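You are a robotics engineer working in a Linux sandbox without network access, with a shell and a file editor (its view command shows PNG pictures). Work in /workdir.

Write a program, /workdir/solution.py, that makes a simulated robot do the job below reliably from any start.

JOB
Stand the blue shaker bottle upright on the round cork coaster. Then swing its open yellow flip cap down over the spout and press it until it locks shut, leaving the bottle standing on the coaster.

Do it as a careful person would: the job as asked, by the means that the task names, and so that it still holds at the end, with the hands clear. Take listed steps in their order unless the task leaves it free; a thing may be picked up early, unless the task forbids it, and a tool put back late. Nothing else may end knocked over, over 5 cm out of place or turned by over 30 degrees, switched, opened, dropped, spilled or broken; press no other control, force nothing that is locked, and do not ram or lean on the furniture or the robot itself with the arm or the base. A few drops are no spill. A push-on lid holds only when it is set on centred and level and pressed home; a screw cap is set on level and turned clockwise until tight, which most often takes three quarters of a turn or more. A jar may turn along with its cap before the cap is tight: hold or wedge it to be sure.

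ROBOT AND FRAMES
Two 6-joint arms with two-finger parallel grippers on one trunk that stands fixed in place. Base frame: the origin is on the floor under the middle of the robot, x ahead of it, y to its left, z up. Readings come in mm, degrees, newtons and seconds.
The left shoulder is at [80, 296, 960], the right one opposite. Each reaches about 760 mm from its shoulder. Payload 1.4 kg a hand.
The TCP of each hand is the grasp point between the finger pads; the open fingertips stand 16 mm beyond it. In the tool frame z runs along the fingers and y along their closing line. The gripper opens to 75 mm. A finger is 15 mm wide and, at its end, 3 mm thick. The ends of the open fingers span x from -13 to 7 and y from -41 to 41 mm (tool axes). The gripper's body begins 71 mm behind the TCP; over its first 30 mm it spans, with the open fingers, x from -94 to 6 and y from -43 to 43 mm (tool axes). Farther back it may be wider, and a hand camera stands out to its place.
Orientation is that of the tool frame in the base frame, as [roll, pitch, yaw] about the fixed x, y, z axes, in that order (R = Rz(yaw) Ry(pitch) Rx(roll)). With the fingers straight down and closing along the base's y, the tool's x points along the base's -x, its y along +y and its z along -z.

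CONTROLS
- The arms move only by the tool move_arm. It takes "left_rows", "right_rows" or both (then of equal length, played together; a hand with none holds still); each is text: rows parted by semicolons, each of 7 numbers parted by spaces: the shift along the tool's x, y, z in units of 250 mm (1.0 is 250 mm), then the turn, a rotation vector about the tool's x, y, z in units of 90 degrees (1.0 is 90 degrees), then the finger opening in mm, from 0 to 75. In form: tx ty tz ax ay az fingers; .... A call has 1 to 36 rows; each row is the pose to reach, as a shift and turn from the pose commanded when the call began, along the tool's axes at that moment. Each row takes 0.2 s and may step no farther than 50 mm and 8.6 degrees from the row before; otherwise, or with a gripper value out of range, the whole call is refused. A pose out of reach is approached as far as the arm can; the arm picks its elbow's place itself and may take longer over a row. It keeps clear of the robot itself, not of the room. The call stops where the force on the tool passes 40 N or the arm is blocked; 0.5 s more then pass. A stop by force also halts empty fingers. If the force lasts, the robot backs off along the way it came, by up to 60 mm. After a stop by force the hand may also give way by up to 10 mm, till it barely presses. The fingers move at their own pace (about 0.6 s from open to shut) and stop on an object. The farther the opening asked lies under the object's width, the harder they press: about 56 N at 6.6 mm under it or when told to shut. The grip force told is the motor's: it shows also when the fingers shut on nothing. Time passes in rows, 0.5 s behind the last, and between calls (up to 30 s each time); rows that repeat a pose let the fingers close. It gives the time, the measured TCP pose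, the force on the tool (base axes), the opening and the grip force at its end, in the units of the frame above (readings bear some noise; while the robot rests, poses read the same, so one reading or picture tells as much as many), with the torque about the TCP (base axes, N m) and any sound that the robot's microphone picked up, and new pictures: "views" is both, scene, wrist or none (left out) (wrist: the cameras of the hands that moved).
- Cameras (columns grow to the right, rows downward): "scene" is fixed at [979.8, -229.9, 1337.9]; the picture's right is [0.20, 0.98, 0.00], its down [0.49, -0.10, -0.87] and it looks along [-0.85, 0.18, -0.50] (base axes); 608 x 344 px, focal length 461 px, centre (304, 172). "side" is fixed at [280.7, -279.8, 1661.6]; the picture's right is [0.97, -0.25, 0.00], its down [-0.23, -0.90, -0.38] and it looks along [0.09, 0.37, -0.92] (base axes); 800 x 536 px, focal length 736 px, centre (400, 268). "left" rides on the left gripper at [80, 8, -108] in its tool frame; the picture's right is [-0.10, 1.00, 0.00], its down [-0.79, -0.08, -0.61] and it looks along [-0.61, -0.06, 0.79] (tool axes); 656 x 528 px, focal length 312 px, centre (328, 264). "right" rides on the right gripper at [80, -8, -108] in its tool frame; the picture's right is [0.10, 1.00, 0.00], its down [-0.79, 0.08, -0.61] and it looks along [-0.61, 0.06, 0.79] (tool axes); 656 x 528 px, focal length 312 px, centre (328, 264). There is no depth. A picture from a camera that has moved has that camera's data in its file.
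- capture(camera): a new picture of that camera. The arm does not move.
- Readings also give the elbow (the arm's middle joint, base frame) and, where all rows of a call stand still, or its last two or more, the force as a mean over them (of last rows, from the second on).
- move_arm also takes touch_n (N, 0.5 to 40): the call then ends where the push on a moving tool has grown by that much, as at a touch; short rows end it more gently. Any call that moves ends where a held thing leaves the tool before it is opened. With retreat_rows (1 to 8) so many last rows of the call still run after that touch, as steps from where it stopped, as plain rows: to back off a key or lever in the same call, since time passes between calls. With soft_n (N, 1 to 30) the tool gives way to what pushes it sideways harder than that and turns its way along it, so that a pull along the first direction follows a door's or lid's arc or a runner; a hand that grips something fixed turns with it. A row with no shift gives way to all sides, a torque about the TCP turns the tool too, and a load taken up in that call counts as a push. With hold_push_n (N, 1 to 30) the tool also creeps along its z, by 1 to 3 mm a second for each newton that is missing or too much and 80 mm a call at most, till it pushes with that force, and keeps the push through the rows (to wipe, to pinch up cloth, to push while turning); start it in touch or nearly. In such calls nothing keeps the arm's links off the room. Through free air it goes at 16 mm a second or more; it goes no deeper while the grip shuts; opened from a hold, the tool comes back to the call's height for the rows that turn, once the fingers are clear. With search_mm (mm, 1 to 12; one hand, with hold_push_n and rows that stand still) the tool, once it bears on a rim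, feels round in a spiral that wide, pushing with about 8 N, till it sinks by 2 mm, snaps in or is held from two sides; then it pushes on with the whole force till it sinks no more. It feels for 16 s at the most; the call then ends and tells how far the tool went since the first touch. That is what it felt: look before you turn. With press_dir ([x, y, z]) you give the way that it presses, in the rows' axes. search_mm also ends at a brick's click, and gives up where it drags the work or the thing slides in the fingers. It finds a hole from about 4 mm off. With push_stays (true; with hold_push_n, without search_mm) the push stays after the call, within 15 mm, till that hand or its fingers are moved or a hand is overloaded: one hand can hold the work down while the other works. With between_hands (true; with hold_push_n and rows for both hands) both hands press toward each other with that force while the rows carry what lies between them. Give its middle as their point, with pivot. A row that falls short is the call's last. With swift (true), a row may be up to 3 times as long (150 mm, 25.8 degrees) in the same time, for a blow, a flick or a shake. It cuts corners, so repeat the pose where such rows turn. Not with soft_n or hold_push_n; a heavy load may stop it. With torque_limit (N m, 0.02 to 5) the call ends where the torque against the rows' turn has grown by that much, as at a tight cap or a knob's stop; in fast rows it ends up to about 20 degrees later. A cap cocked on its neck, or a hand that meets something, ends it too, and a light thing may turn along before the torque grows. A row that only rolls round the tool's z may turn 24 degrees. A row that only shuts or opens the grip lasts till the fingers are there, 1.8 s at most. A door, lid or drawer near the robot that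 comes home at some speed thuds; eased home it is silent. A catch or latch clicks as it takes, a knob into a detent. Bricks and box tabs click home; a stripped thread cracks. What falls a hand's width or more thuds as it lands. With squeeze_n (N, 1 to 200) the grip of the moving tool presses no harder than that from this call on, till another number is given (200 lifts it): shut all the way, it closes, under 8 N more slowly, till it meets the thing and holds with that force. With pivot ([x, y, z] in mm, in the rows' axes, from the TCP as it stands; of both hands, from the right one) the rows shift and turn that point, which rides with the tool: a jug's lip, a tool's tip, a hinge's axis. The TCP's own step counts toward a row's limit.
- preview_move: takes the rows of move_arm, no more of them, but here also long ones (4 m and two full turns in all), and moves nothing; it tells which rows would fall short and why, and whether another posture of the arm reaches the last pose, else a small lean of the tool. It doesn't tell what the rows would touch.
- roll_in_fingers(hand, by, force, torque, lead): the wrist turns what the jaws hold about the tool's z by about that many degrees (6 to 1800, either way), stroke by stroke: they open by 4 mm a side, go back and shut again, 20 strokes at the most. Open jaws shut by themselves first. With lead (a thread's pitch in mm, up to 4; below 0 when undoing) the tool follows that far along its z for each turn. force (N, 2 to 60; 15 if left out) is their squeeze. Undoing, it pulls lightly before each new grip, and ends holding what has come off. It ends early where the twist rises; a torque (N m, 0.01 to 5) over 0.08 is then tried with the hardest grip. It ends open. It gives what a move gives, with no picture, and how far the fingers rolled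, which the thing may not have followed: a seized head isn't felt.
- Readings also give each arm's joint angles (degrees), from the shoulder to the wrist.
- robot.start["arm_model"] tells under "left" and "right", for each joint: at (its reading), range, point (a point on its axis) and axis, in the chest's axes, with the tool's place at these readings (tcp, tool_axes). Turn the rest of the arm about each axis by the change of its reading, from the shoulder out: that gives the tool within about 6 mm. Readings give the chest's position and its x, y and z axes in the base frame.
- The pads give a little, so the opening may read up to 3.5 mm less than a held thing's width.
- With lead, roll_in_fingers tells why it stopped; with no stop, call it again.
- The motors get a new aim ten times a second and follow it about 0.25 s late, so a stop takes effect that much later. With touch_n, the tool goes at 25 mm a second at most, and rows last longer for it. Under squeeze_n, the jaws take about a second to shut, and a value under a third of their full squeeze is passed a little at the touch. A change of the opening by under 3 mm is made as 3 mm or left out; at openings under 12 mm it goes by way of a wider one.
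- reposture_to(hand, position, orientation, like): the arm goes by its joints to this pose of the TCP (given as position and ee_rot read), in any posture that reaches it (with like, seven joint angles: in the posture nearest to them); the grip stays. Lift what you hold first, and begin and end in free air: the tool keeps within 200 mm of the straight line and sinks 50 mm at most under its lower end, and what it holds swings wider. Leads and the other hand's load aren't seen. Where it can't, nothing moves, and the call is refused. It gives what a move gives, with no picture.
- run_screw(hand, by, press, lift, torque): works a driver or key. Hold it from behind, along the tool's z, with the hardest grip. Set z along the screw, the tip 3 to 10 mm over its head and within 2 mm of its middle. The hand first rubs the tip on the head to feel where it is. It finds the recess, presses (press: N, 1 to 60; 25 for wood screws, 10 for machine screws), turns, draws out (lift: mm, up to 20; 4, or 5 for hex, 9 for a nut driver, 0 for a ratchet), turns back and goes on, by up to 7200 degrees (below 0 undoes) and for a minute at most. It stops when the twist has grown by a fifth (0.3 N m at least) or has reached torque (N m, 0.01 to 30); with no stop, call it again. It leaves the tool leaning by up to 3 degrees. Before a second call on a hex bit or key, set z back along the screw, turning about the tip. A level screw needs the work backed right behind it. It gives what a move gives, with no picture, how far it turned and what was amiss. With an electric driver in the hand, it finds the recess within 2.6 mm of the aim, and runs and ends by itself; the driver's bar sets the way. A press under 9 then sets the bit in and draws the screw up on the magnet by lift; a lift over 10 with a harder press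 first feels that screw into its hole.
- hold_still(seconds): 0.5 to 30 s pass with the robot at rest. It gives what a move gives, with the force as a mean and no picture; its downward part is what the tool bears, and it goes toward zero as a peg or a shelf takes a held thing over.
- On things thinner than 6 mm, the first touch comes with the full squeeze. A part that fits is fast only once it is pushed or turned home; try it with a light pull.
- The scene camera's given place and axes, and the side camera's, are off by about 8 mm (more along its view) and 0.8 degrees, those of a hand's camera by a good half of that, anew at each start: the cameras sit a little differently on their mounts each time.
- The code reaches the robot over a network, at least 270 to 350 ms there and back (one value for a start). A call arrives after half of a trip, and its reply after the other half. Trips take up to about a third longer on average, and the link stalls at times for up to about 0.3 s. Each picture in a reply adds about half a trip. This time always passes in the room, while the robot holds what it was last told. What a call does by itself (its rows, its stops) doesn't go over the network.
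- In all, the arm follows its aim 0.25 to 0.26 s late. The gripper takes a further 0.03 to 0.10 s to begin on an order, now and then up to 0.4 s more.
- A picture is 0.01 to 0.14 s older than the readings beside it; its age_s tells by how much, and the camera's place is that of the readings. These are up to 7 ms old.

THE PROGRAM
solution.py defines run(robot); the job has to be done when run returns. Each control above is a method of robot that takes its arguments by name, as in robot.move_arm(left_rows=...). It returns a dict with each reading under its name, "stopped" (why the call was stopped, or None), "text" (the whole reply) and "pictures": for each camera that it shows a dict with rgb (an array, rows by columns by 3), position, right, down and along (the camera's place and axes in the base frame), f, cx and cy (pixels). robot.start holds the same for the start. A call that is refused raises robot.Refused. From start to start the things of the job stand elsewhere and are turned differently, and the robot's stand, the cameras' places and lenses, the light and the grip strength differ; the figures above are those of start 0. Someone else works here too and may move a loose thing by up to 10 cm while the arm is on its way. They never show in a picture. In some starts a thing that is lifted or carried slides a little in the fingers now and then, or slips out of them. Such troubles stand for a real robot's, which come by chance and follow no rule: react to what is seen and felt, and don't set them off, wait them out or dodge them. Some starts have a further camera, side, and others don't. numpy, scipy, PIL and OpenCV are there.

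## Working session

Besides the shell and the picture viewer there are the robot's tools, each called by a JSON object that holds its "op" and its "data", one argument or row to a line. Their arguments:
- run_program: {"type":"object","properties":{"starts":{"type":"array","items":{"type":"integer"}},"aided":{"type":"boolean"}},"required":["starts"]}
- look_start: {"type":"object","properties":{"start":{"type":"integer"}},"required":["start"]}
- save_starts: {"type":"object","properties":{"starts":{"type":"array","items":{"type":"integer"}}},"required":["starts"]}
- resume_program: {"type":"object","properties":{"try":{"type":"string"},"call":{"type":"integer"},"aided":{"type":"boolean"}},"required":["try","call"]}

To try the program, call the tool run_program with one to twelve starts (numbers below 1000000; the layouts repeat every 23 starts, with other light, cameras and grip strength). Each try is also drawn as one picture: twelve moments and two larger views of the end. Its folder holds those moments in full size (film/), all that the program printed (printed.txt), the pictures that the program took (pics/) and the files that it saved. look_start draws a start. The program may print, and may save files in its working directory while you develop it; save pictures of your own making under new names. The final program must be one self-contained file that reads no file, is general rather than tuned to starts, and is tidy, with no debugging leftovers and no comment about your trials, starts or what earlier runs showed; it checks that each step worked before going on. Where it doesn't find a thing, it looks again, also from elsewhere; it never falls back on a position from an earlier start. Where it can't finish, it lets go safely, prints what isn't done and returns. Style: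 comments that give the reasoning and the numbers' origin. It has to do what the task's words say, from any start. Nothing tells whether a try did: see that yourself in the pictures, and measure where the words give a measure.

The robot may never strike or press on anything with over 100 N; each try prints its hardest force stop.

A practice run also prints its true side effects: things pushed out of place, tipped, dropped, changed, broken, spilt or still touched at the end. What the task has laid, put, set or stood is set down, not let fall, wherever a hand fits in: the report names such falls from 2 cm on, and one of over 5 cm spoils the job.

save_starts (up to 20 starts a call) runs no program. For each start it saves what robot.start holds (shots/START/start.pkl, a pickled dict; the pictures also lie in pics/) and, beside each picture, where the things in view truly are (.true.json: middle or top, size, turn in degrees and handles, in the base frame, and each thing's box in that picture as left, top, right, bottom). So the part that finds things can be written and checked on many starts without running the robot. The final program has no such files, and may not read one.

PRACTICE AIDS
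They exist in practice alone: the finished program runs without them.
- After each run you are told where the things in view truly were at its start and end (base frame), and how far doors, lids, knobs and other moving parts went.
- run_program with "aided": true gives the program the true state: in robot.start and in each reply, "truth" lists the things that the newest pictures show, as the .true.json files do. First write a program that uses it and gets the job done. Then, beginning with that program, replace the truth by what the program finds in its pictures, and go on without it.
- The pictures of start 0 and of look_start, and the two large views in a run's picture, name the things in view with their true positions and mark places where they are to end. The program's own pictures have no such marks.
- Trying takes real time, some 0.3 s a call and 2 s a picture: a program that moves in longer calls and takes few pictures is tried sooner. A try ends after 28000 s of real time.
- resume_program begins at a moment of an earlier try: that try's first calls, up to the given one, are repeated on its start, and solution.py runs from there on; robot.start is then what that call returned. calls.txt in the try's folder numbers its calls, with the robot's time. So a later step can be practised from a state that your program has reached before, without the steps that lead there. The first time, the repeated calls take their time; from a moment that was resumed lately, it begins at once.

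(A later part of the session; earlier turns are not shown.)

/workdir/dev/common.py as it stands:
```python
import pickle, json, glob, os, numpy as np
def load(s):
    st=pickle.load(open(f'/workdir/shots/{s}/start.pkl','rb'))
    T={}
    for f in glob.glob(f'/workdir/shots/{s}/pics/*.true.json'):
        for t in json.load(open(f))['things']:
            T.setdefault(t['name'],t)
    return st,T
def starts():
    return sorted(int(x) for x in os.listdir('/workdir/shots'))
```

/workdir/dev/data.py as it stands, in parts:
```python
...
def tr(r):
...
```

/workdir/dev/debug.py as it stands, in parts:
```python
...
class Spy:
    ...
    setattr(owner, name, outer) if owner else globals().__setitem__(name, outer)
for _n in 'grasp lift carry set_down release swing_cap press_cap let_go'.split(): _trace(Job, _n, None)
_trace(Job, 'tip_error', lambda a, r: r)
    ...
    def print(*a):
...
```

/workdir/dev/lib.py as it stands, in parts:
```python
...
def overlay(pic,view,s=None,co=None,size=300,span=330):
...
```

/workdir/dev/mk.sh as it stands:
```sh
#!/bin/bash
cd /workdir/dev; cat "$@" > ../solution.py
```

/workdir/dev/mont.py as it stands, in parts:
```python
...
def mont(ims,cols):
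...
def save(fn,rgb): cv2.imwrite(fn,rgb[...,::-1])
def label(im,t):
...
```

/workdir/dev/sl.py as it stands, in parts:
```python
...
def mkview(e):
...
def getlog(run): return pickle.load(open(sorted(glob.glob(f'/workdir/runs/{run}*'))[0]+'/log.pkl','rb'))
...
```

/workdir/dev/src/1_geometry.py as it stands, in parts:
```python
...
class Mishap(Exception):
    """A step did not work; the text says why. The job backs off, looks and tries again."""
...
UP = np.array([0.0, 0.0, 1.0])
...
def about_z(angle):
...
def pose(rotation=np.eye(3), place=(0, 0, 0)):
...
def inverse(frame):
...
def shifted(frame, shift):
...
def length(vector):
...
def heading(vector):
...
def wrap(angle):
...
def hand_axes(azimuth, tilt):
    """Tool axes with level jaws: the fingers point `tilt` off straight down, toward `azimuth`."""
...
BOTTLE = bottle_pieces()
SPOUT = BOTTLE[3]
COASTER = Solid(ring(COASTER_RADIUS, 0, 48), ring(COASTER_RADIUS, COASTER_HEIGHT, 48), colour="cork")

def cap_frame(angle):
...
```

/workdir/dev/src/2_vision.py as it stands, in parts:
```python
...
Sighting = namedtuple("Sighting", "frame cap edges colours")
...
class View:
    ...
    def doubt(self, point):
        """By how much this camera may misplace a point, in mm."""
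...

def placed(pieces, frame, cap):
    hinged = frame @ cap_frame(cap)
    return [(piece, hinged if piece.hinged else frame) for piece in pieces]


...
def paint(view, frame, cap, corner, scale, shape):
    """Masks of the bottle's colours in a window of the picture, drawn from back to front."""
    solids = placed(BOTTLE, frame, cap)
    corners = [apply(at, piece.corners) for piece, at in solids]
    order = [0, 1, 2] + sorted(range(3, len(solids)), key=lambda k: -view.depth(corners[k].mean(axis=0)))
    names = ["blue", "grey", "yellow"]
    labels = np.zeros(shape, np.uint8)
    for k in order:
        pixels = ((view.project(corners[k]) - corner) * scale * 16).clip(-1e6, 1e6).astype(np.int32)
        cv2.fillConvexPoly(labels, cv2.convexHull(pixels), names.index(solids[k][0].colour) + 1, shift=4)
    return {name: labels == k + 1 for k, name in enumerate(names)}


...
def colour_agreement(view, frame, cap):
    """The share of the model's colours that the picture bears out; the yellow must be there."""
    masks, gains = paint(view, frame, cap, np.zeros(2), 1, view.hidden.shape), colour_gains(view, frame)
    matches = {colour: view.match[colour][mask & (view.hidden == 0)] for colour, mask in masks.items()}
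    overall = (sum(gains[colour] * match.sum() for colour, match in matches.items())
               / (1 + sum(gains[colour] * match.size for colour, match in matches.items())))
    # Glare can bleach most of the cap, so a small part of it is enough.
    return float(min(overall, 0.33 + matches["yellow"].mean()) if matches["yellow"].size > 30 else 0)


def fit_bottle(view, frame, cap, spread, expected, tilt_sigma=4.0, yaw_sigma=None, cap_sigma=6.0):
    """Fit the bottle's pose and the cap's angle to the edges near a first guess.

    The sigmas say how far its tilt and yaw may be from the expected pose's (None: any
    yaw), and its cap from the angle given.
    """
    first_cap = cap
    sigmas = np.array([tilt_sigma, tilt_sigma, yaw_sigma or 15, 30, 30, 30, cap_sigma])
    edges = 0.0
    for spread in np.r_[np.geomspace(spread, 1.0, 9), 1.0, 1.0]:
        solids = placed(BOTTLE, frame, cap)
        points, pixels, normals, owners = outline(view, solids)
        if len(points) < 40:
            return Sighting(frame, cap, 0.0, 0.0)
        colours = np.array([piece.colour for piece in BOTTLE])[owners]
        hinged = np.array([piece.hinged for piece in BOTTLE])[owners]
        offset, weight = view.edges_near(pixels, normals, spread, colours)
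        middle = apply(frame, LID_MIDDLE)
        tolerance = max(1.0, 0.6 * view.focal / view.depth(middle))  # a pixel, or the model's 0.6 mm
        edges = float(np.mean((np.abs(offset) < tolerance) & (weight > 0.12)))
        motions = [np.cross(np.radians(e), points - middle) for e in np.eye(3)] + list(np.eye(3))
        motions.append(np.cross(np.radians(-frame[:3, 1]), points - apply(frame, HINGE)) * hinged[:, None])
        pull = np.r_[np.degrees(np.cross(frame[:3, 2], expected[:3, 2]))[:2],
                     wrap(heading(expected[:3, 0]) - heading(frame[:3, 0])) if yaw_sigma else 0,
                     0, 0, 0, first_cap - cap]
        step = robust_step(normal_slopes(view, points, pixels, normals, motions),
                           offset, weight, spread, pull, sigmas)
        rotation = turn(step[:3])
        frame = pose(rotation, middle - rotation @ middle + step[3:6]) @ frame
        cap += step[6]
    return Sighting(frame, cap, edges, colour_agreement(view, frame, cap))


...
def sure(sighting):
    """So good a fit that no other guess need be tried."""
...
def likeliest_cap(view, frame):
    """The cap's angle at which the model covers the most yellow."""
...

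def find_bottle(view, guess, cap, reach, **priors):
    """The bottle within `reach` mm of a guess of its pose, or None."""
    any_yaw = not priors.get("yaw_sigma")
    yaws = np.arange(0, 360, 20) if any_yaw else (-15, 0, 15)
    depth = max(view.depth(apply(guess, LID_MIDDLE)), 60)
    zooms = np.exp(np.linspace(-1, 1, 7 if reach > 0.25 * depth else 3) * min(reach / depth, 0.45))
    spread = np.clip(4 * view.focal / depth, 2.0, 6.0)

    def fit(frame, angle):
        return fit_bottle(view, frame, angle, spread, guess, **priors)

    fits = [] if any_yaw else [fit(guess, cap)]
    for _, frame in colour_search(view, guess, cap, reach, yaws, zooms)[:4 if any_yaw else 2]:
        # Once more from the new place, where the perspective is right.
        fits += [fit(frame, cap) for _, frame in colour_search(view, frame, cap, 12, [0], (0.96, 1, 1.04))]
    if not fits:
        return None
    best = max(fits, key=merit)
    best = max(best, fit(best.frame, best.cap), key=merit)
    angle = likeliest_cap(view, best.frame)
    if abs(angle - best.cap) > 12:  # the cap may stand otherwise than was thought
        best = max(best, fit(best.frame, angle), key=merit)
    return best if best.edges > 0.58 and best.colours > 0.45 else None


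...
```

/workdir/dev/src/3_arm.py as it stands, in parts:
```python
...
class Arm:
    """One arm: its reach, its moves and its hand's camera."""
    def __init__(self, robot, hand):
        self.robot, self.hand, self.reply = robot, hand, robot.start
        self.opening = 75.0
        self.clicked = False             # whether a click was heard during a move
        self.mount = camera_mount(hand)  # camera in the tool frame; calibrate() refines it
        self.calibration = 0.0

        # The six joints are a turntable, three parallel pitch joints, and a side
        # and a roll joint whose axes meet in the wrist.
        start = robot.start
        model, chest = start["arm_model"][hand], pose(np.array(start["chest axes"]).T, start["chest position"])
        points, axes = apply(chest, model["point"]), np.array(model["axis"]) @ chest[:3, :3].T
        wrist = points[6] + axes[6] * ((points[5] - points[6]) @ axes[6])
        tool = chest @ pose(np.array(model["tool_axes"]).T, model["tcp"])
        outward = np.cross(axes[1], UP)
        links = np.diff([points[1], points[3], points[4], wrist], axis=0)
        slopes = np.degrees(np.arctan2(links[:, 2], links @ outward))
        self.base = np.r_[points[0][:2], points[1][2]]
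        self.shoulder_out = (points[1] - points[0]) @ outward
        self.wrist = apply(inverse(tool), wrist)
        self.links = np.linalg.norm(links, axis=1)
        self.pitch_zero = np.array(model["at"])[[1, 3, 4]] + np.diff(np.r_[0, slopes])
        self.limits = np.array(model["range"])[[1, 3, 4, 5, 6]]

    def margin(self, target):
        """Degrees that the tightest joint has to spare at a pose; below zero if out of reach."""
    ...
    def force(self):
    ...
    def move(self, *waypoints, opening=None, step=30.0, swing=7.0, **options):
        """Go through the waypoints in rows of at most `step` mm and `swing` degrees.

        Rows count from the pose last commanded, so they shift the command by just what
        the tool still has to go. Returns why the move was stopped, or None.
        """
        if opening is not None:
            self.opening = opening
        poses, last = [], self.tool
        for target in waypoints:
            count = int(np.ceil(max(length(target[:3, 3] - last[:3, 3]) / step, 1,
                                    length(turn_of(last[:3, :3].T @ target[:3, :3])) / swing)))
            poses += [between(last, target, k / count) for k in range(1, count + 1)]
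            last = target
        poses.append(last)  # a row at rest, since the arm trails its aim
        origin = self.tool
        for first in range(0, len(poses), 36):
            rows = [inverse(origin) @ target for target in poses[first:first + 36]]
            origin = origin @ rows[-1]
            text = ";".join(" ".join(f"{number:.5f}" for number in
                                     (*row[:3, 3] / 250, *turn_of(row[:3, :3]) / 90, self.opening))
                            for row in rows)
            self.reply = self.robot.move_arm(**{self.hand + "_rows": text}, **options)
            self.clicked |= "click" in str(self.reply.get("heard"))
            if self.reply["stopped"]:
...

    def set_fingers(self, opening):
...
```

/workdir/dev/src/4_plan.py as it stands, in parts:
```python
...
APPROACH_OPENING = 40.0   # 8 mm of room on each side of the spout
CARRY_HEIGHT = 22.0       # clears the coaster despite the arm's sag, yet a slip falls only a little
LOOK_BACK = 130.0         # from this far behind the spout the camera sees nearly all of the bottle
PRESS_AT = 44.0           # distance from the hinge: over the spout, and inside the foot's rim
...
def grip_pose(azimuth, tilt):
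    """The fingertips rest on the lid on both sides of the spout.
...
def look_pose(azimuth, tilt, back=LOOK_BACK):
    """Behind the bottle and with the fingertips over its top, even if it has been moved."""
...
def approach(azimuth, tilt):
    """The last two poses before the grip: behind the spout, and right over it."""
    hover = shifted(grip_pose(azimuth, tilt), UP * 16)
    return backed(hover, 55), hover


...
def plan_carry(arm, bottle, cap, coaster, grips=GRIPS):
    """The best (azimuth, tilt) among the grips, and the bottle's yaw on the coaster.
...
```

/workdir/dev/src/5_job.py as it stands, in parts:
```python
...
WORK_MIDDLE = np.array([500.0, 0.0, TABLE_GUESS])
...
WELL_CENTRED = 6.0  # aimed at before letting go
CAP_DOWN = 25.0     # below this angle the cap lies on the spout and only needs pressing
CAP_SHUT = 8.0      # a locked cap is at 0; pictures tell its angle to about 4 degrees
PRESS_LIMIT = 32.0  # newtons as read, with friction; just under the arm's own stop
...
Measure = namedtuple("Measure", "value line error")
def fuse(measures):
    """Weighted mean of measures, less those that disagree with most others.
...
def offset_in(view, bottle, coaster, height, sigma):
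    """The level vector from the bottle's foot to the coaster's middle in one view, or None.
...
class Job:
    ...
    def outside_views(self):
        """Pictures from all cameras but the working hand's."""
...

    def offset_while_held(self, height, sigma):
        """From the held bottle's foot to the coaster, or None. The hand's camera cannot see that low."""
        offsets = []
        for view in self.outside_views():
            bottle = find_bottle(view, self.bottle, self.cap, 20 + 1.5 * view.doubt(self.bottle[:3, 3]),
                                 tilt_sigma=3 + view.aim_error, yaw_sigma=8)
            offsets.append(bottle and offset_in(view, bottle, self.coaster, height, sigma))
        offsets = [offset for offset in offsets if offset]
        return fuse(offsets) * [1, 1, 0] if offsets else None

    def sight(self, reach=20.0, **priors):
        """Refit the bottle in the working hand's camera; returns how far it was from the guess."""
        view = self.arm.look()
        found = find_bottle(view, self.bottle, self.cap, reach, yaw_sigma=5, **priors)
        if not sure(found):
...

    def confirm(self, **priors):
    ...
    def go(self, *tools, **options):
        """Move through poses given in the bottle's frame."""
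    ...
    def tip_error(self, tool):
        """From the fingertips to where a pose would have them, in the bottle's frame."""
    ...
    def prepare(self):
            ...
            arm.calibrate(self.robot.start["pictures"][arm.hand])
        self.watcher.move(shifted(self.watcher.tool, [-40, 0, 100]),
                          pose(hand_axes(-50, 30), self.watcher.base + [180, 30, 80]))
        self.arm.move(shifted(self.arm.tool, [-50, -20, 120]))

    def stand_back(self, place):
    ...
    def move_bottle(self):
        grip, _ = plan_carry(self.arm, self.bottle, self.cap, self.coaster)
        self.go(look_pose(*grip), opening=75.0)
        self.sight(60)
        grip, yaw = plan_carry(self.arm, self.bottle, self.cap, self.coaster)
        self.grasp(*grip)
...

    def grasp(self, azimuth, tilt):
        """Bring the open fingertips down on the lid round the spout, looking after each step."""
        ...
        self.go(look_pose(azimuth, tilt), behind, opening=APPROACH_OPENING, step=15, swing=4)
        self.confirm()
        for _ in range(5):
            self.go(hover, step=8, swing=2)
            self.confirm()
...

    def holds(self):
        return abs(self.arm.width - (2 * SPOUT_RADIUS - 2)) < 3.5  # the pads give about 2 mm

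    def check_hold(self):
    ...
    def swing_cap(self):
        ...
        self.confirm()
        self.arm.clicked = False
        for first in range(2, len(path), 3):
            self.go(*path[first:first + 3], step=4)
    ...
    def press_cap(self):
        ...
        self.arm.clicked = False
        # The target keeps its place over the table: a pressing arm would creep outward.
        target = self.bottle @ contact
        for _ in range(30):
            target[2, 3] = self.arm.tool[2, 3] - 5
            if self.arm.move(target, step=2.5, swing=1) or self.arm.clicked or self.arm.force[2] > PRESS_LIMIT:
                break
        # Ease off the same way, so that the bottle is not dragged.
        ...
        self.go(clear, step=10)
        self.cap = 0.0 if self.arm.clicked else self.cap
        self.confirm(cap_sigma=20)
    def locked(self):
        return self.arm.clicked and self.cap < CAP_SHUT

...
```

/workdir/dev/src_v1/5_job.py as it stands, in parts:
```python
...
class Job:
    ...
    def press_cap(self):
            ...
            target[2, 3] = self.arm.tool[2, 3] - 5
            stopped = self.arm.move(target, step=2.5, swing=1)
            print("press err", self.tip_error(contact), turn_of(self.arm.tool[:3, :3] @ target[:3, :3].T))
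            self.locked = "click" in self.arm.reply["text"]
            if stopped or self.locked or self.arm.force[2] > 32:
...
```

View /workdir/dev/m.png

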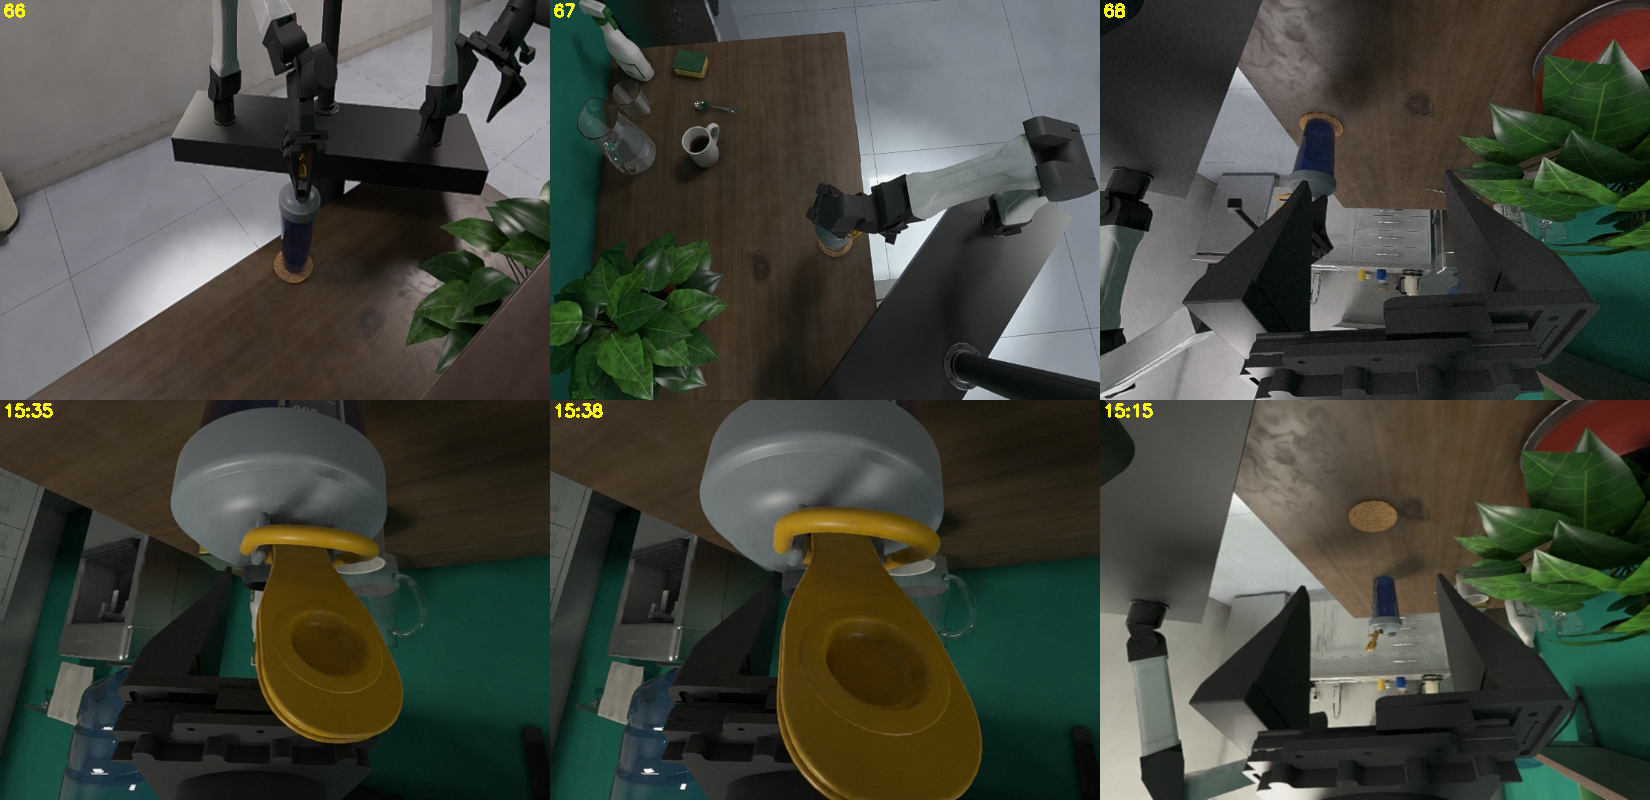

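```bash
cd /workdir/dev; python - <<'E'
p='src/1_geometry.py';s=open(p).read()
s=s.replace('''SPOUT = BOTTLE[3]
''','''BODY, SPOUT = BOTTLE[:3], BOTTLE[3]  # the body with the plain lid is round about its axis
''')
open(p,'w').write(s)
p='src/2_vision.py';s=open(p).read()
s=s.replace('''def placed(pieces, frame, cap):
    hinged = frame @ cap_frame(cap)
    return [(piece, hinged if piece.hinged else frame) for piece in pieces]
''','''def placed(frame, cap):
    """The bottle's pieces with their poses. A cap of None leaves out all that a holding hand hides."""
    if cap is None:
        return [(piece, frame) for piece in BODY]
    hinged = frame @ cap_frame(cap)
    return [(piece, hinged if piece.hinged else frame) for piece in BOTTLE]
''')
s=s.replace("placed(BOTTLE, ","placed(")
s=s.replace('''    # Glare can bleach most of the cap, so a small part of it is enough.
''','''    if cap is None:
        return float(overall)
    # Glare can bleach most of the cap, so a small part of it is enough.
''')
s=s.replace('''        pull = np.r_[np.degrees(np.cross(frame[:3, 2], expected[:3, 2]))[:2],
                     wrap(heading(expected[:3, 0]) - heading(frame[:3, 0])) if yaw_sigma else 0,
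                     0, 0, 0, first_cap - cap]''','''        pull = np.r_[np.degrees(np.cross(frame[:3, 2], expected[:3, 2]))[:2],
                     wrap(heading(expected[:3, 0]) - heading(frame[:3, 0])) if yaw_sigma else 0,
                     0, 0, 0, -opened]''')
s=s.replace("    first_cap = cap\n","")
s=s.replace('''    edges = 0.0
    for spread in np.r_[np.geomspace(spread, 1.0, 9), 1.0, 1.0]:''','''    edges, opened = 0.0, 0.0
    for spread in np.r_[np.geomspace(spread, 1.0, 9), 1.0, 1.0]:''')
s=s.replace('''        cap += step[6]
''','''        if cap is not None:
            cap, opened = cap + step[6], opened + step[6]
''')
s=s.replace('''    angle = likeliest_cap(view, best.frame)
    if abs(angle - best.cap) > 12:  # the cap may stand otherwise than was thought
        best = max(best, fit(best.frame, angle), key=merit)
''','''    if cap is not None and not sure(best):  # the cap may stand otherwise than was thought
        best = max(best, fit(best.frame, likeliest_cap(view, best.frame)), key=merit)
''')
open(p,'w').write(s)
for p in ('src/5_job.py','lib.py','sl.py','t1.py','t10.py'):
    s=open(p).read().replace("placed(BOTTLE, ","placed(").replace("placed(BOTTLE,","placed(");open(p,'w').write(s)
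E
cat > t13.py <<'E'
# held offsets: error per camera, full fit vs body-only fit
from data import *
from multiprocessing import Pool
import sys
def cases(run):
    L=getlog(run);T={};out=[];w=75;cam={}
    for k,e in enumerate(L):
        if not e[0].startswith('find'):
            T={**T,**tr(e[3])};w=e[3]['right_gripper_width']
            if e[0]=='capture': cam[id(e[3]['pictures'][e[2]['camera']]['rgb'])]=e[2]['camera']
        elif e[0]=='find_bottle' and 19<w<26 and cam.get(id(e[1]),'right')!='right':
            out.append((run,k,e,cam[id(e[1])],T))
    return out
D=sum((cases(r) for r in sys.argv[1:]),[])
def one(i):
    run,k,e,cam,T=D[i];v=mkview(e);v.aim_error=4 if cam=='left' else .8
    b=np.array(T['shaker bottle']['centre']);ax=np.array(T['shaker lid']['centre'])-b;foot=b-84*ax/length(ax);C=np.array(T['coaster']['centre'])-[0,0,3]
    true=(C-foot)*[1,1,0];h,sg=(22,6) if foot[2]-705>12 else (6,1)
    o=f'{run} {k:3d} {cam:5s} h{foot[2]-705:3.0f}';res=[];im=None
    for cap in (e[6][1] or 120.,None):
        f=find_bottle(v,e[6][0],cap,e[6][2],**e[7]);m=f and offset_in(v,f,C,h,sg)
        o+=' | '+('e%.2f c%.2f '%(f.edges,f.colours) if f else 'none'.ljust(12))+('%5.1f %5.1f (%.1f)'%(*(m.value-true)[:2],m.error) if m else ' '*17)
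        res.append(length(m.value-true) if m else np.nan)
    if not (res[1]<6) and (cam!='side' or res[1]>=6):
        im=label(overlay({'rgb':e[1]},v,f or Sighting(e[6][0],None,0,0),size=270),f'{run[-7:]} {k} {res[1]:.0f}')
    return o,cam,res,im
R=Pool(2).map(one,range(len(D)))
for r in R:
    if r[3] is not None: print(r[0])
for c in ('scene','side','left'):
    a=np.array([r[2] for r in R if r[1]==c])
    if len(a): print(c,len(a),'found',np.isfinite(a).sum(0),'median',np.nanmedian(a,0),'p90',np.nanpercentile(a,90,axis=0))
ims=[r[3] for r in R if r[3] is not None]
if ims: save('m.png',mont(ims[:24],6))
E
OMP_NUM_THREADS=1 python t13.py 011_start1 011_start15 011_start3 011_start4 011_start6 011_start7 010_start2 010_start5 010_start8 010_start14 010_start21
```

```text
Traceback (most recent call last):
  File "/workdir/dev/t13.py", line 14, in <module>
    D=sum((cases(r) for r in sys.argv[1:]),[])
  File "/workdir/dev/t13.py", line 14, in <genexpr>
    D=sum((cases(r) for r in sys.argv[1:]),[])
           ~~~~~^^^
  File "/workdir/dev/t13.py", line 9, in cases
    T={**T,**tr(e[3])};w=e[3]['right_gripper_width']
                         ~~~~^^^^^^^^^^^^^^^^^^^^^^^
KeyError: 'right_gripper_width'
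```

View /workdir/dev/m.png

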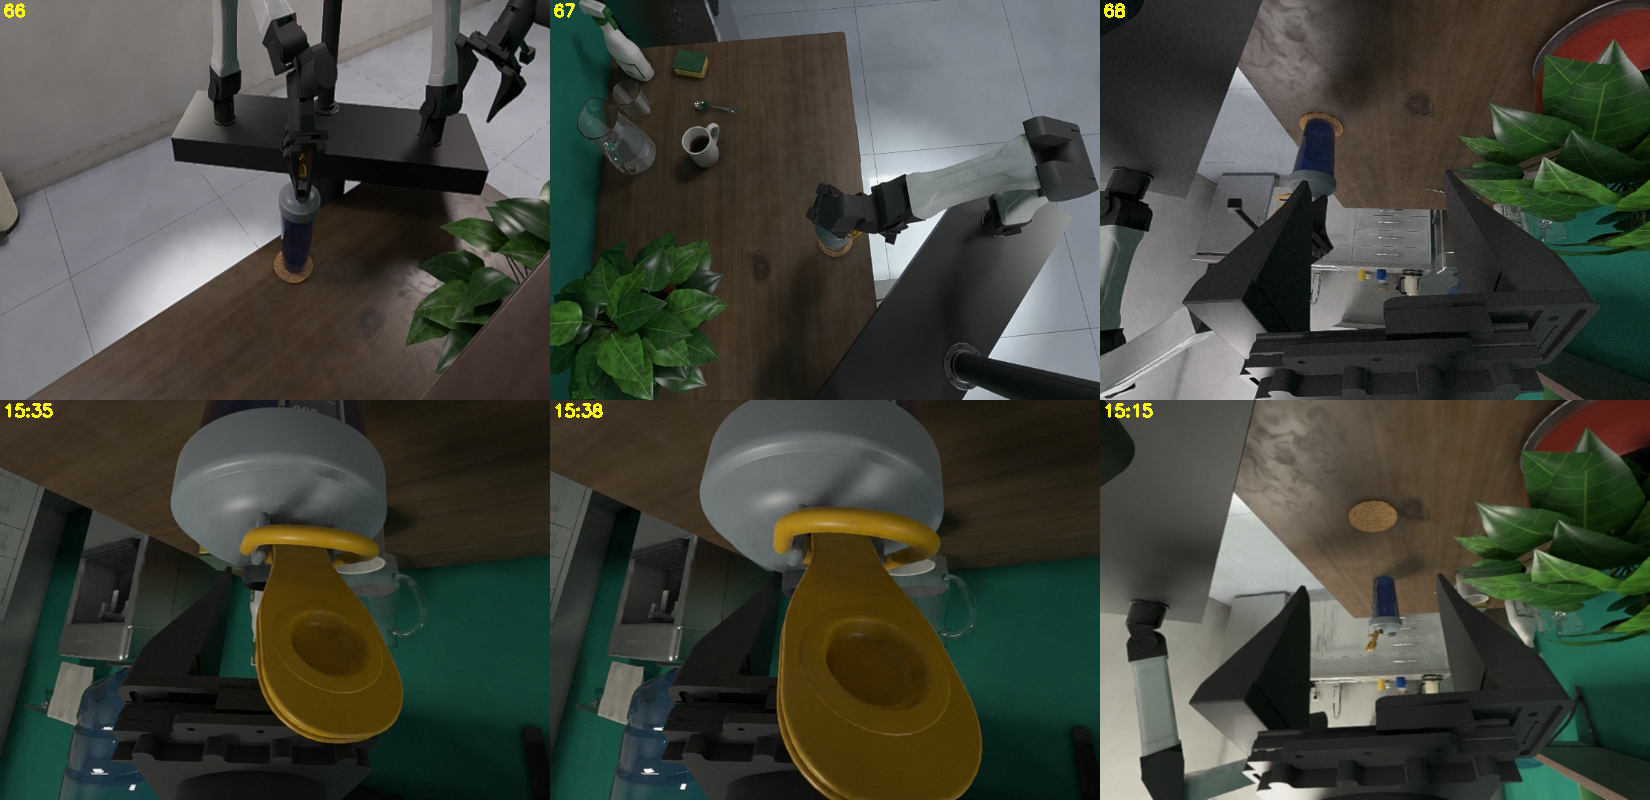

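```bash
cd /workdir/dev; sed -i "s/w=e\[3\]\['right_gripper_width'\]/w=e[3].get('right_gripper_width',w)/" t13.py; OMP_NUM_THREADS=1 python t13.py 011_start1 011_start15 011_start3 011_start4 011_start6 011_start7 010_start2 010_start5 010_start8 010_start14 010_start21
```

```text
011_start1  54 scene h 20 | e0.68 c0.66  -8.3  -2.0 (5.3) | e0.85 c0.86  -8.9  -1.9 (4.2)
011_start1  57 left  h 20 | none                          | e0.95 c0.87   8.5 -14.6 (3.6)
011_start1  69 scene h  7 | e0.67 c0.65  13.7  -3.0 (5.6) | e0.89 c0.82  -6.7  -1.6 (4.0)
011_start1  88 scene h  7 | e0.68 c0.62                   | e0.86 c0.85                  
011_start1 157 scene h  7 | none                          | e0.83 c0.89  13.2  -3.4 (4.5)
011_start1 160 left  h  7 | none                          | e0.85 c0.85  -2.8  -5.6 (4.5)
011_start15 101 scene h 35 | e0.68 c0.65   4.8  -2.4 (5.0) | none                         
011_start15 104 left  h 35 | none                          | e0.61 c0.88 -32.6  31.3 (9.8)
011_start15 114 scene h 10 | e0.64 c0.72   4.1  -2.2 (6.0) | none                         
011_start15 116 side  h 10 | none                          | e0.63 c0.81   1.2  -8.6 (4.1)
011_start3  62 scene h 22 | e0.89 c0.62  -5.3   9.9 (3.4) | e0.86 c0.60  -4.9   9.7 (3.5)
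011_start3  64 side  h 22 | e0.78 c0.89   3.9   6.0 (2.7) | e0.69 c0.87   3.0   6.2 (3.1)
011_start3  66 left  h 22 | e0.70 c0.61   4.6  -5.5 (4.3) | e0.88 c0.87   4.8  -4.7 (3.6)
011_start4  68 scene h 25 | e0.91 c0.65  -2.2  10.0 (3.4) | e0.88 c0.61  -2.0   9.7 (3.6)
011_start6  55 scene h 19 | e0.75 c0.69  -9.3  -1.2 (4.9) | e0.71 c0.80  -9.5  -1.8 (5.1)
011_start6  57 side  h 19 | e0.79 c0.75   2.8  -5.6 (4.7) | e0.74 c0.81   5.4   2.7 (5.1)
011_start6  59 left  h 19 | none                          | e0.80 c0.87   7.6 -12.4 (3.8)
011_start6  69 scene h  7 | e0.76 c0.69   5.6  -5.9 (4.8) | e0.75 c0.83   3.2  -6.2 (4.7)
011_start6  71 side  h  7 | e0.76 c0.74   4.6  -8.6 (5.4) | e0.72 c0.82   4.9  -7.0 (6.2)
011_start7  65 scene h 20 | none                          | e0.60 c0.80 -11.2   0.5 (4.9)
011_start7  81 scene h  7 | none                          | none                         
011_start7 100 scene h  6 | none                          | none                         
010_start2 145 scene h 27 | none                          | none                         
010_start2 146 side  h 27 | e0.77 c0.84   1.2  -0.4 (4.7) | e0.74 c0.76  -5.6  -6.1 (4.9)
010_start2 158 scene h  6 | none                          | none                         
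010_start5  55 scene h 19 | none                          | e0.79 c0.80  -4.7  10.5 (4.0)
010_start8  53 scene h 21 | e0.58 c0.65                   | none                         
010_start8  64 scene h  7 | none                          | none                         
010_start14  40 scene h 23 | e0.85 c0.66                   | e0.62 c0.74                  
010_start14  42 side  h 23 | e0.83 c0.78   3.1  -5.1 (5.7) | e0.77 c0.81   2.3 -11.6 (6.6)
010_start14  56 scene h  8 | e0.74 c0.68   2.8  -3.9 (4.7) | e0.61 c0.73  -0.9 -14.0 (5.7)
010_start14  70 scene h 19 | e0.61 c0.68  -9.4  -9.8 (5.8) | e0.72 c0.73   3.4  -8.4 (4.4)
010_start14 136 scene h 28 | e0.77 c0.65  -3.3   0.9 (4.4) | e0.71 c0.72   6.1 -12.5 (4.8)
010_start14 153 scene h  8 | e0.78 c0.67   6.2  -8.7 (4.3) | e0.72 c0.71   5.8 -11.5 (4.9)
010_start14 173 scene h  8 | e0.64 c0.66  -6.7 -15.9 (7.5) | e0.58 c0.72   3.5 -15.1 (6.4)
010_start21  46 scene h 20 | none                          | e0.90 c0.90  -4.3   9.3 (4.2)
scene 31 found [16 21] median [8.4 9.7] p90 [13.8 14. ]
side 31 found [11  8] median [4.9 7.6] p90 [7.9 9.6]
left 17 found [ 8 17] median [3.  5.2] p90 [ 7.4 15.5]
```

View /workdir/dev/m.png

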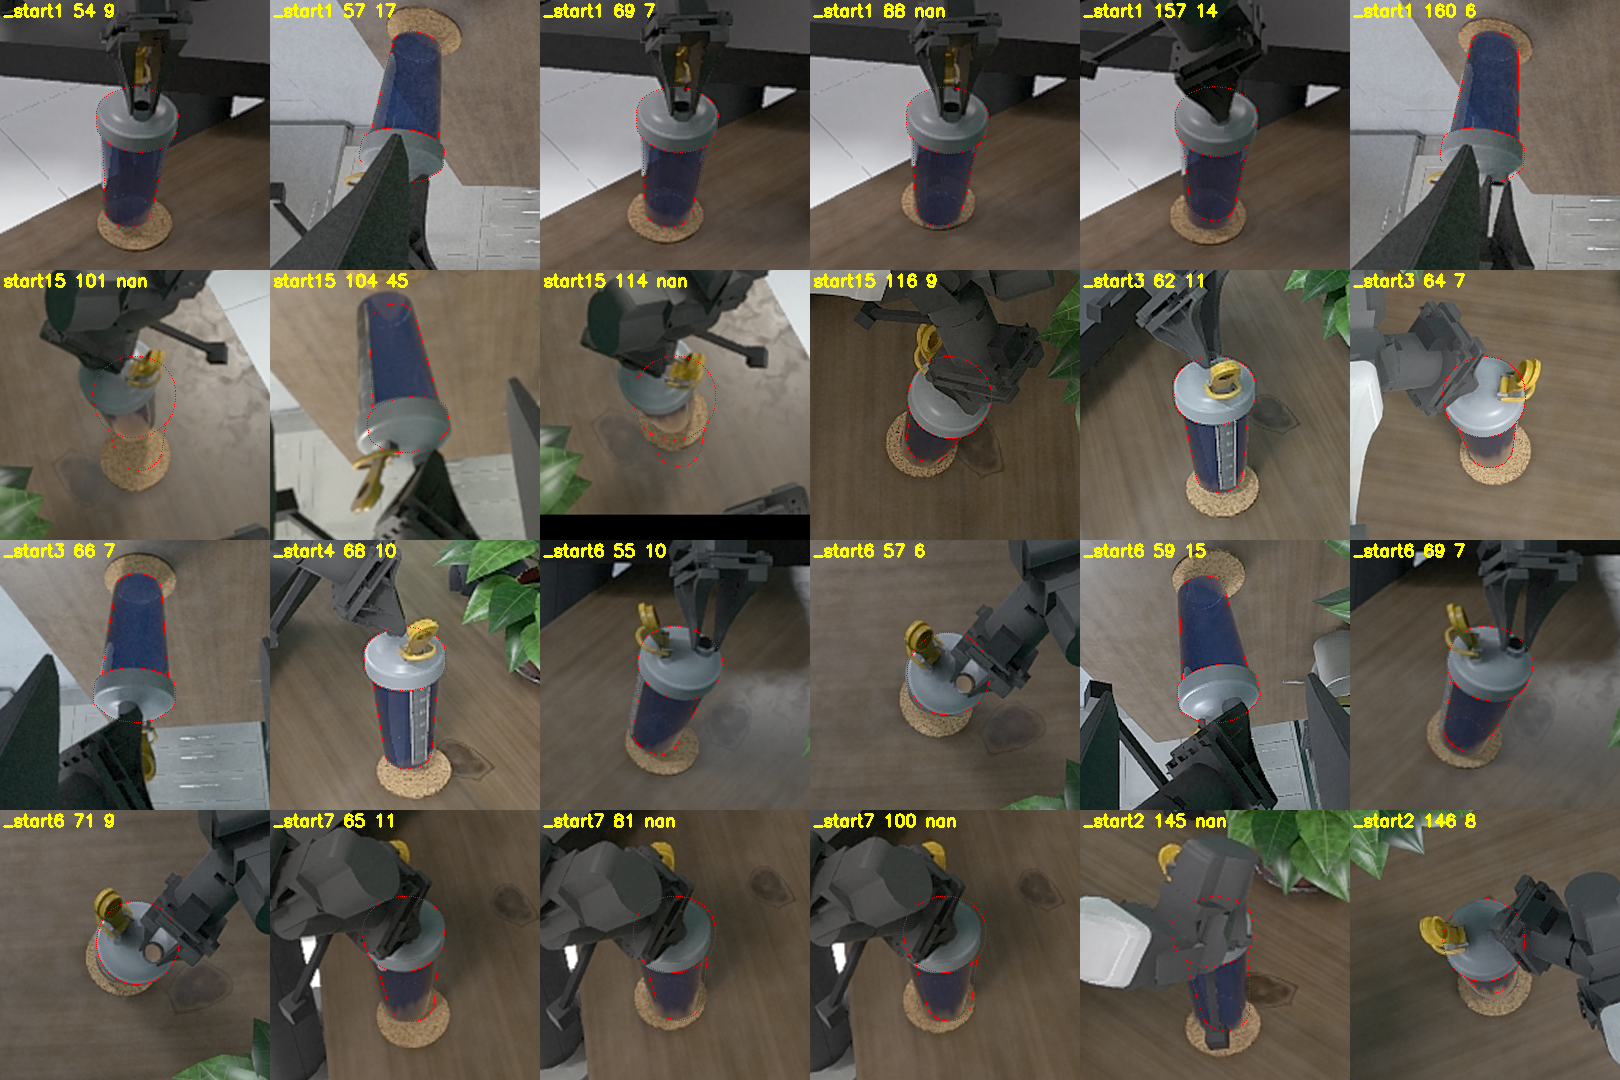

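```bash
cd /workdir/dev; cat > t14.py <<'E'
# fused held offsets
from data import *
from multiprocessing import Pool
import sys
def cases(run):
    L=getlog(run);T={};out=[];w=75;cam={};grp=0;seen=set()
    for k,e in enumerate(L):
        if not e[0].startswith('find'):
            T={**T,**tr(e[3])};w=e[3].get('right_gripper_width',w)
            if e[0]=='capture': cam[id(e[3]['pictures'][e[2]['camera']]['rgb'])]=e[2]['camera']
            else: grp=k
        elif e[0]=='find_bottle' and 19<w<26 and cam.get(id(e[1]),'right')!='right' and id(e[1]) not in seen:
            seen.add(id(e[1]));out.append((run,grp,e,cam[id(e[1])],T))
    return out
D=sum((cases(r) for r in sys.argv[1:]),[])
def one(i):
    run,grp,e,cam,T=D[i];v=mkview(e);v.aim_error=4 if cam=='left' else .8
    b=np.array(T['shaker bottle']['centre']);ax=np.array(T['shaker lid']['centre'])-b;foot=b-84*ax/length(ax);C=np.array(T['coaster']['centre'])-[0,0,3]
    true=(C-foot)*[1,1,0];h,sg=(22,6) if foot[2]-705>12 else (6,1)
    f=max((find_bottle(v,e[6][0],cap,e[6][2],**e[7]) for cap in (120.,None)),key=merit)
    m=f and offset_in(v,f,C,h,sg)
    return (run,grp,round(foot[2]-705)),cam,true,m and tuple(m),f and f.edges
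R=Pool(2).map(one,range(len(D)));G={}
for key,cam,true,m,e in R:
    G.setdefault(key,[true])
    if m: G[key].append((cam,Measure(*m),e))
for key,(true,*ms) in G.items():
    o=f'{key[0]} h{key[2]:2d} '
    for cam,m,e in ms:
        er=(m.value-true)@about_z(heading(m.line));o+=f'| {cam:5s} e{e:.2f} dep{np.degrees(np.arcsin(-m.line[2]/length(m.line))):3.0f} al{er[0]:4.0f} ac{er[1]:3.0f} '
    g=[m for _,m,e in ms if e>.7]
    if g: o+='=> 3d %.0f 2d %.0f'%(length((fuse(g)-true)[:2]),length((fuse([m._replace(line=m.line*[1,1,0]) for m in g])-true)[:2]))
    print(o)
E
OMP_NUM_THREADS=1 python t14.py 011_start1 011_start15 011_start3 011_start4 011_start6 011_start7
```

```text
011_start1 h20 | scene e0.85 dep 45 al   9 ac  1 | left  e0.95 dep 39 al  17 ac  3 => 3d 4 2d 4
011_start1 h 7 | scene e0.89 dep 46 al   7 ac  1 | left  e0.80 dep 40 al   4 ac -4 => 3d 5 2d 5
011_start1 h 7 | left  e0.96 dep 40 al   4 ac  0 => 3d 4 2d 4
011_start1 h29 | scene e0.86 dep 45 al   3 ac  1 | side  e0.73 dep 79 al   0 ac -3 | left  e0.86 dep 39 al   0 ac -2 => 3d 2 2d 2
011_start1 h 7 | scene e0.83 dep 45 al -13 ac  4 | side  e0.77 dep 79 al  -1 ac -2 | left  e0.85 dep 41 al   4 ac -5 => 3d 5 2d 5
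011_start15 h35 | scene e0.68 dep 65 al   5 ac  3 | left  e0.61 dep 37 al -45 ac -7 
011_start15 h10 | scene e0.59 dep 68 al   8 ac-11 | side  e0.63 dep 72 al  -8 ac  3 | left  e0.65 dep 42 al   5 ac  1 
011_start3 h22 | scene e0.88 dep 50 al  11 ac -1 | side  e0.78 dep 68 al   7 ac -1 | left  e0.88 dep 39 al   7 ac  1 => 3d 4 2d 2
011_start3 h 6 | scene e0.88 dep 50 al   5 ac -2 | side  e0.80 dep 68 al   5 ac -0 | left  e0.89 dep 40 al   1 ac  0 => 3d 3 2d 2
011_start4 h25 | scene e0.91 dep 44 al  10 ac -1 | left  e0.89 dep 42 al   6 ac  1 => 3d 3 2d 2
011_start4 h 7 | scene e0.92 dep 44 al   4 ac -2 | left  e0.90 dep 43 al   2 ac  0 => 3d 1 2d 1
011_start4 h 7 | scene e0.90 dep 45 al   6 ac -0 | left  e0.89 dep 43 al   1 ac -0 => 3d 2 2d 1
011_start6 h19 | scene e0.71 dep 55 al   8 ac  5 | side  e0.79 dep 81 al  -2 ac  5 | left  e0.80 dep 42 al  14 ac -1 => 3d 5 2d 6
011_start6 h 7 | scene e0.75 dep 56 al  -5 ac  5 | side  e0.72 dep 81 al  -4 ac  8 | left  e0.73 dep 43 al   6 ac -2 => 3d 7 2d 7
011_start7 h20 | scene e0.60 dep 59 al   7 ac  9 | left  e0.80 dep 36 al   8 ac -1 => 3d 8 2d 8
011_start7 h 7 | left  e0.85 dep 36 al   1 ac -1 => 3d 2 2d 2
011_start7 h 6 | left  e0.83 dep 36 al   3 ac -2 => 3d 3 2d 3
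```

```bash
cd /workdir/dev; python - <<'E'
p='src/2_vision.py';s=open(p).read()
s=s.replace('''def find_bottle(view, guess, cap, reach, **priors):
    """The bottle within `reach` mm of a guess of its pose, or None."""''','''def find_bottle(view, guess, cap, reach, deeper=None, **priors):
    """The bottle within `reach` mm of a guess of its pose (`deeper` along the sight line), or None."""''')
s=s.replace('''    zooms = np.exp(np.linspace(-1, 1, 7 if reach > 0.25 * depth else 3) * min(reach / depth, 0.45))
''','''    zoom = min((deeper or reach) / depth, 0.45)
    zooms = np.exp(np.linspace(-zoom, zoom, 7 if zoom > 0.25 else 3))
''')
open(p,'w').write(s)

p='src/3_arm.py';s=open(p).read()
s=s.replace("        self.clicked = False             # whether a click was heard during a move\n","        self.clicks = 0                  # heard during this arm's moves\n")
s=s.replace('self.clicked |= "click"','self.clicks += "click"')
open(p,'w').write(s)

p='src/5_job.py';s=open(p).read()
s=s.replace("CAP_DOWN = 25.0 ","CAP_DOWN = 30.0 ")
a=s.index("    def offset_while_held");b=s.index("    def sight(")
s=s[:a]+'''    def offset_while_held(self, height, sigma):
        """From the held bottle's foot to the coaster, or None. The hand's camera cannot see that low."""
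        offsets = []
        for view in self.outside_views():
            reach = 20 + 1.5 * view.doubt(self.bottle[:3, 3])
            bottle = max((find_bottle(view, self.bottle, cap, reach, 25, tilt_sigma=3 + view.aim_error, yaw_sigma=8)
                          for cap in (self.cap, None)), key=merit)
            # A half-hidden bottle is easily fitted wrong, so more of it has to agree than elsewhere.
            if bottle and bottle.edges > 0.67:
                offsets.append(offset_in(view, bottle, self.coaster, height, sigma))
        offsets = [offset for offset in offsets if offset]
        return fuse(offsets) * [1, 1, 0] if offsets else None

'''+s[b:]
s=s.replace('''        self.watcher.move(shifted(self.watcher.tool, [-40, 0, 100]),
                          pose(hand_axes(-50, 30), self.watcher.base + [180, 30, 80]))
        self.arm.move(shifted(self.arm.tool, [-50, -20, 120]))
''','''        self.watcher.move(shifted(self.watcher.tool, [-40, 0, 100]), watch_pose(self.watcher, WORK_MIDDLE))
        self.arm.move(shifted(self.arm.tool, [-50, -20, 120]))
''')
s=s.replace('''        grip, _ = plan_carry(self.arm, self.bottle, self.cap, self.coaster)
        self.go(look_pose(*grip), opening=75.0)
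''','''        grip, _ = plan_carry(self.arm, self.bottle, self.cap, self.coaster)
        self.watcher.move(watch_pose(self.watcher, self.coaster))
        self.go(look_pose(*grip), opening=75.0)
''')
a=s.index("    def grasp(");b=s.index("    def holds(")
s=s[:a]+'''    def sink_round_spout(self, azimuth, tilt):
        """Bring the open fingertips down to the lid; tells whether the spout is then between the pads.

        The way leads straight down from well above, with a look and a correction after each
        step: joints that keep their direction follow closely, while a reversal is partly
        lost in friction. No correction is made on the lid, where it would rock the bottle.
        """
        grip = grip_pose(azimuth, tilt)
        self.go(shifted(grip, UP * 2 * HOVER), step=8, swing=2)
        self.confirm()
        for height in (HOVER, HOVER - 3, HOVER - 5):
            self.go(shifted(grip, UP * height), step=5, swing=2)
            self.confirm()
            if length(self.tip_error(grip)[:2]) < 4.5:
                break
        for _ in range(4):
            self.go(shifted(grip, -UP * 1.5), step=3, swing=1)
            self.confirm()
            along, across, up = self.tip_error(grip) @ about_z(azimuth)
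            if up > -2.5:
                break
        # Within these bounds, at least 4 mm of the spout's height lie between the pads.
        return up > -4 and abs(along) < 4 and abs(across) < 6.5

    def grasp(self, azimuth, tilt):
        self.go(look_pose(azimuth, tilt), approach(azimuth, tilt)[0], opening=APPROACH_OPENING, step=15, swing=4)
        self.confirm()
        if not any(self.sink_round_spout(azimuth, tilt) for _ in range(3)):
            raise Mishap("the fingers do not get round the spout")
        self.arm.set_fingers(0)
        self.confirm()
        self.in_hand = inverse(self.arm.tool) @ self.bottle
        self.check_hold()

'''+s[b:]
s=s.replace('''        self.confirm()
        self.arm.clicked = False
        for first''','''        self.confirm()
        for first''')
s=s.replace('''        self.arm.clicked = False
        # The target keeps''','''        # The target keeps''')
s=s.replace('''        target = self.bottle @ contact
''','''        target, clicks = self.bottle @ contact, self.arm.clicks
''')
s=s.replace('''            if self.arm.move(target, step=2.5, swing=1) or self.arm.clicked or self.arm.force[2] > PRESS_LIMIT:
''','''            stopped = self.arm.move(target, step=2.5, swing=1)
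            if stopped or self.arm.clicks > clicks or self.arm.force[2] > PRESS_LIMIT:
''')
s=s.replace("0.0 if self.arm.clicked else","0.0 if self.arm.clicks else")
s=s.replace("return self.arm.clicked and self.cap","return self.arm.clicks > 0 and self.cap")
open(p,'w').write(s)

p='src/4_plan.py';s=open(p).read()
s=s.replace("UP * 16)","UP * HOVER)")
s=s.replace("LOOK_BACK = ","HOVER = 16.0              # fingertips over the lid, with room for the arm's error\nLOOK_BACK = ",1)
s+='''

def watch_pose(arm, place):
    """Near its own shoulder and out of the other arm's way, a hand sees `place` between its fingers."""
    position = arm.base + [180, 30, 80]
    return pose(hand_axes(np.clip(heading(place - position), -70, 0), 30), position)
'''
open(p,'w').write(s)
E
sed -i "s/'grasp lift carry/'grasp sink_round_spout lift carry/" debug.py
./mk.sh src/[1-5]*.py debug.py; cat > t9.py <<'E'
from lib import *
class R: pass
st,T=load(1);r=R();r.start=st;l=Arm(r,'left')
for p in ([313,-25],[366,206],[568,39],[460,-88],[500,0]):
    w=watch_pose(l,np.array([*p,705.]));print(p,heading(w[:3,2]),l.margin(w))
E
python t9.py
```

```text
[313, -25] -70.0 -6.132247539653861
[366, 206] -44.54164354199957 5.758464614463946
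[568, 39] -41.57928198582551 7.0797453485774895
[460, -88] -62.24145939893998 -2.531025430632326
[500, 0] -51.76617482255306 2.4213925542775883
```

```bash
cd /workdir/dev; cat > t9.py <<'E'
from lib import *
class R: pass
st,T=load(1);r=R();r.start=st;l=Arm(r,'left')
for d in ([180,30,80],[200,30,80],[220,30,80],[180,30,50],[200,20,50],[200,30,30],[180,0,60],[200,0,60],[220,10,50]):
    print(d,[[round(l.margin(pose(hand_axes(a,t),l.base+d))) for a in (-75,-60,-45)] for t in (25,30,35)])
E
python t9.py; python - <<'E'
import sys;sys.path.insert(0,'/workdir/dev')
from common import *
print({tuple(load(s)[1]['pothos in a red pot']['centre']) for s in starts()},{tuple(load(s)[1]['pothos in a red pot']['size']) for s in starts()})
print([tuple(np.round(load(s)[0]['left_position']).astype(int).tolist()) for s in range(0,23,3)])
E
```

```text
[180, 30, 80] [[-6, -1, 5], [-8, -1, 6], [-11, -3, 6]]
[200, 30, 80] [[-5, 2, 7], [-6, 1, 8], [-8, 0, 9]]
[220, 30, 80] [[-3, 3, 9], [-4, 3, 11], [-6, 3, 12]]
[180, 30, 50] [[0, 6, 11], [-2, 5, 12], [-4, 4, 12]]
[200, 20, 50] [[3, 9, 15], [2, 9, 16], [0, 8, 17]]
[200, 30, 30] [[7, 12, 18], [5, 12, 19], [3, 11, 20]]
[180, 0, 60] [[1, 7, 12], [0, 7, 13], [-2, 6, 14]]
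[200, 0, 60] [[3, 9, 14], [2, 9, 16], [1, 9, 18]]
[220, 10, 50] [[6, 12, 18], [5, 12, 19], [3, 13, 21]]
{(476.0, 460.0, 884.0), (547.0, 389.0, 884.0), (547.0, 460.0, 884.0), (512.0, 425.0, 884.0), (582.0, 425.0, 884.0)} {(391.0, 365.0, 343.0)}
[(390, 224, 886), (388, 221, 886), (387, 224, 888), (308, 300, 885), (386, 222, 888), (306, 300, 885), (306, 303, 885), (387, 222, 886)]
```

```bash
cd /workdir/dev; sed -i 's/position = arm.base + \[180, 30, 80\]/position = arm.base + [195, 25, 65]/; s/heading(place - position), -70, 0)/heading(place - position), -68, 0)/' src/4_plan.py; ./mk.sh src/[1-5]*.py debug.py
```

```text
(no output)
```

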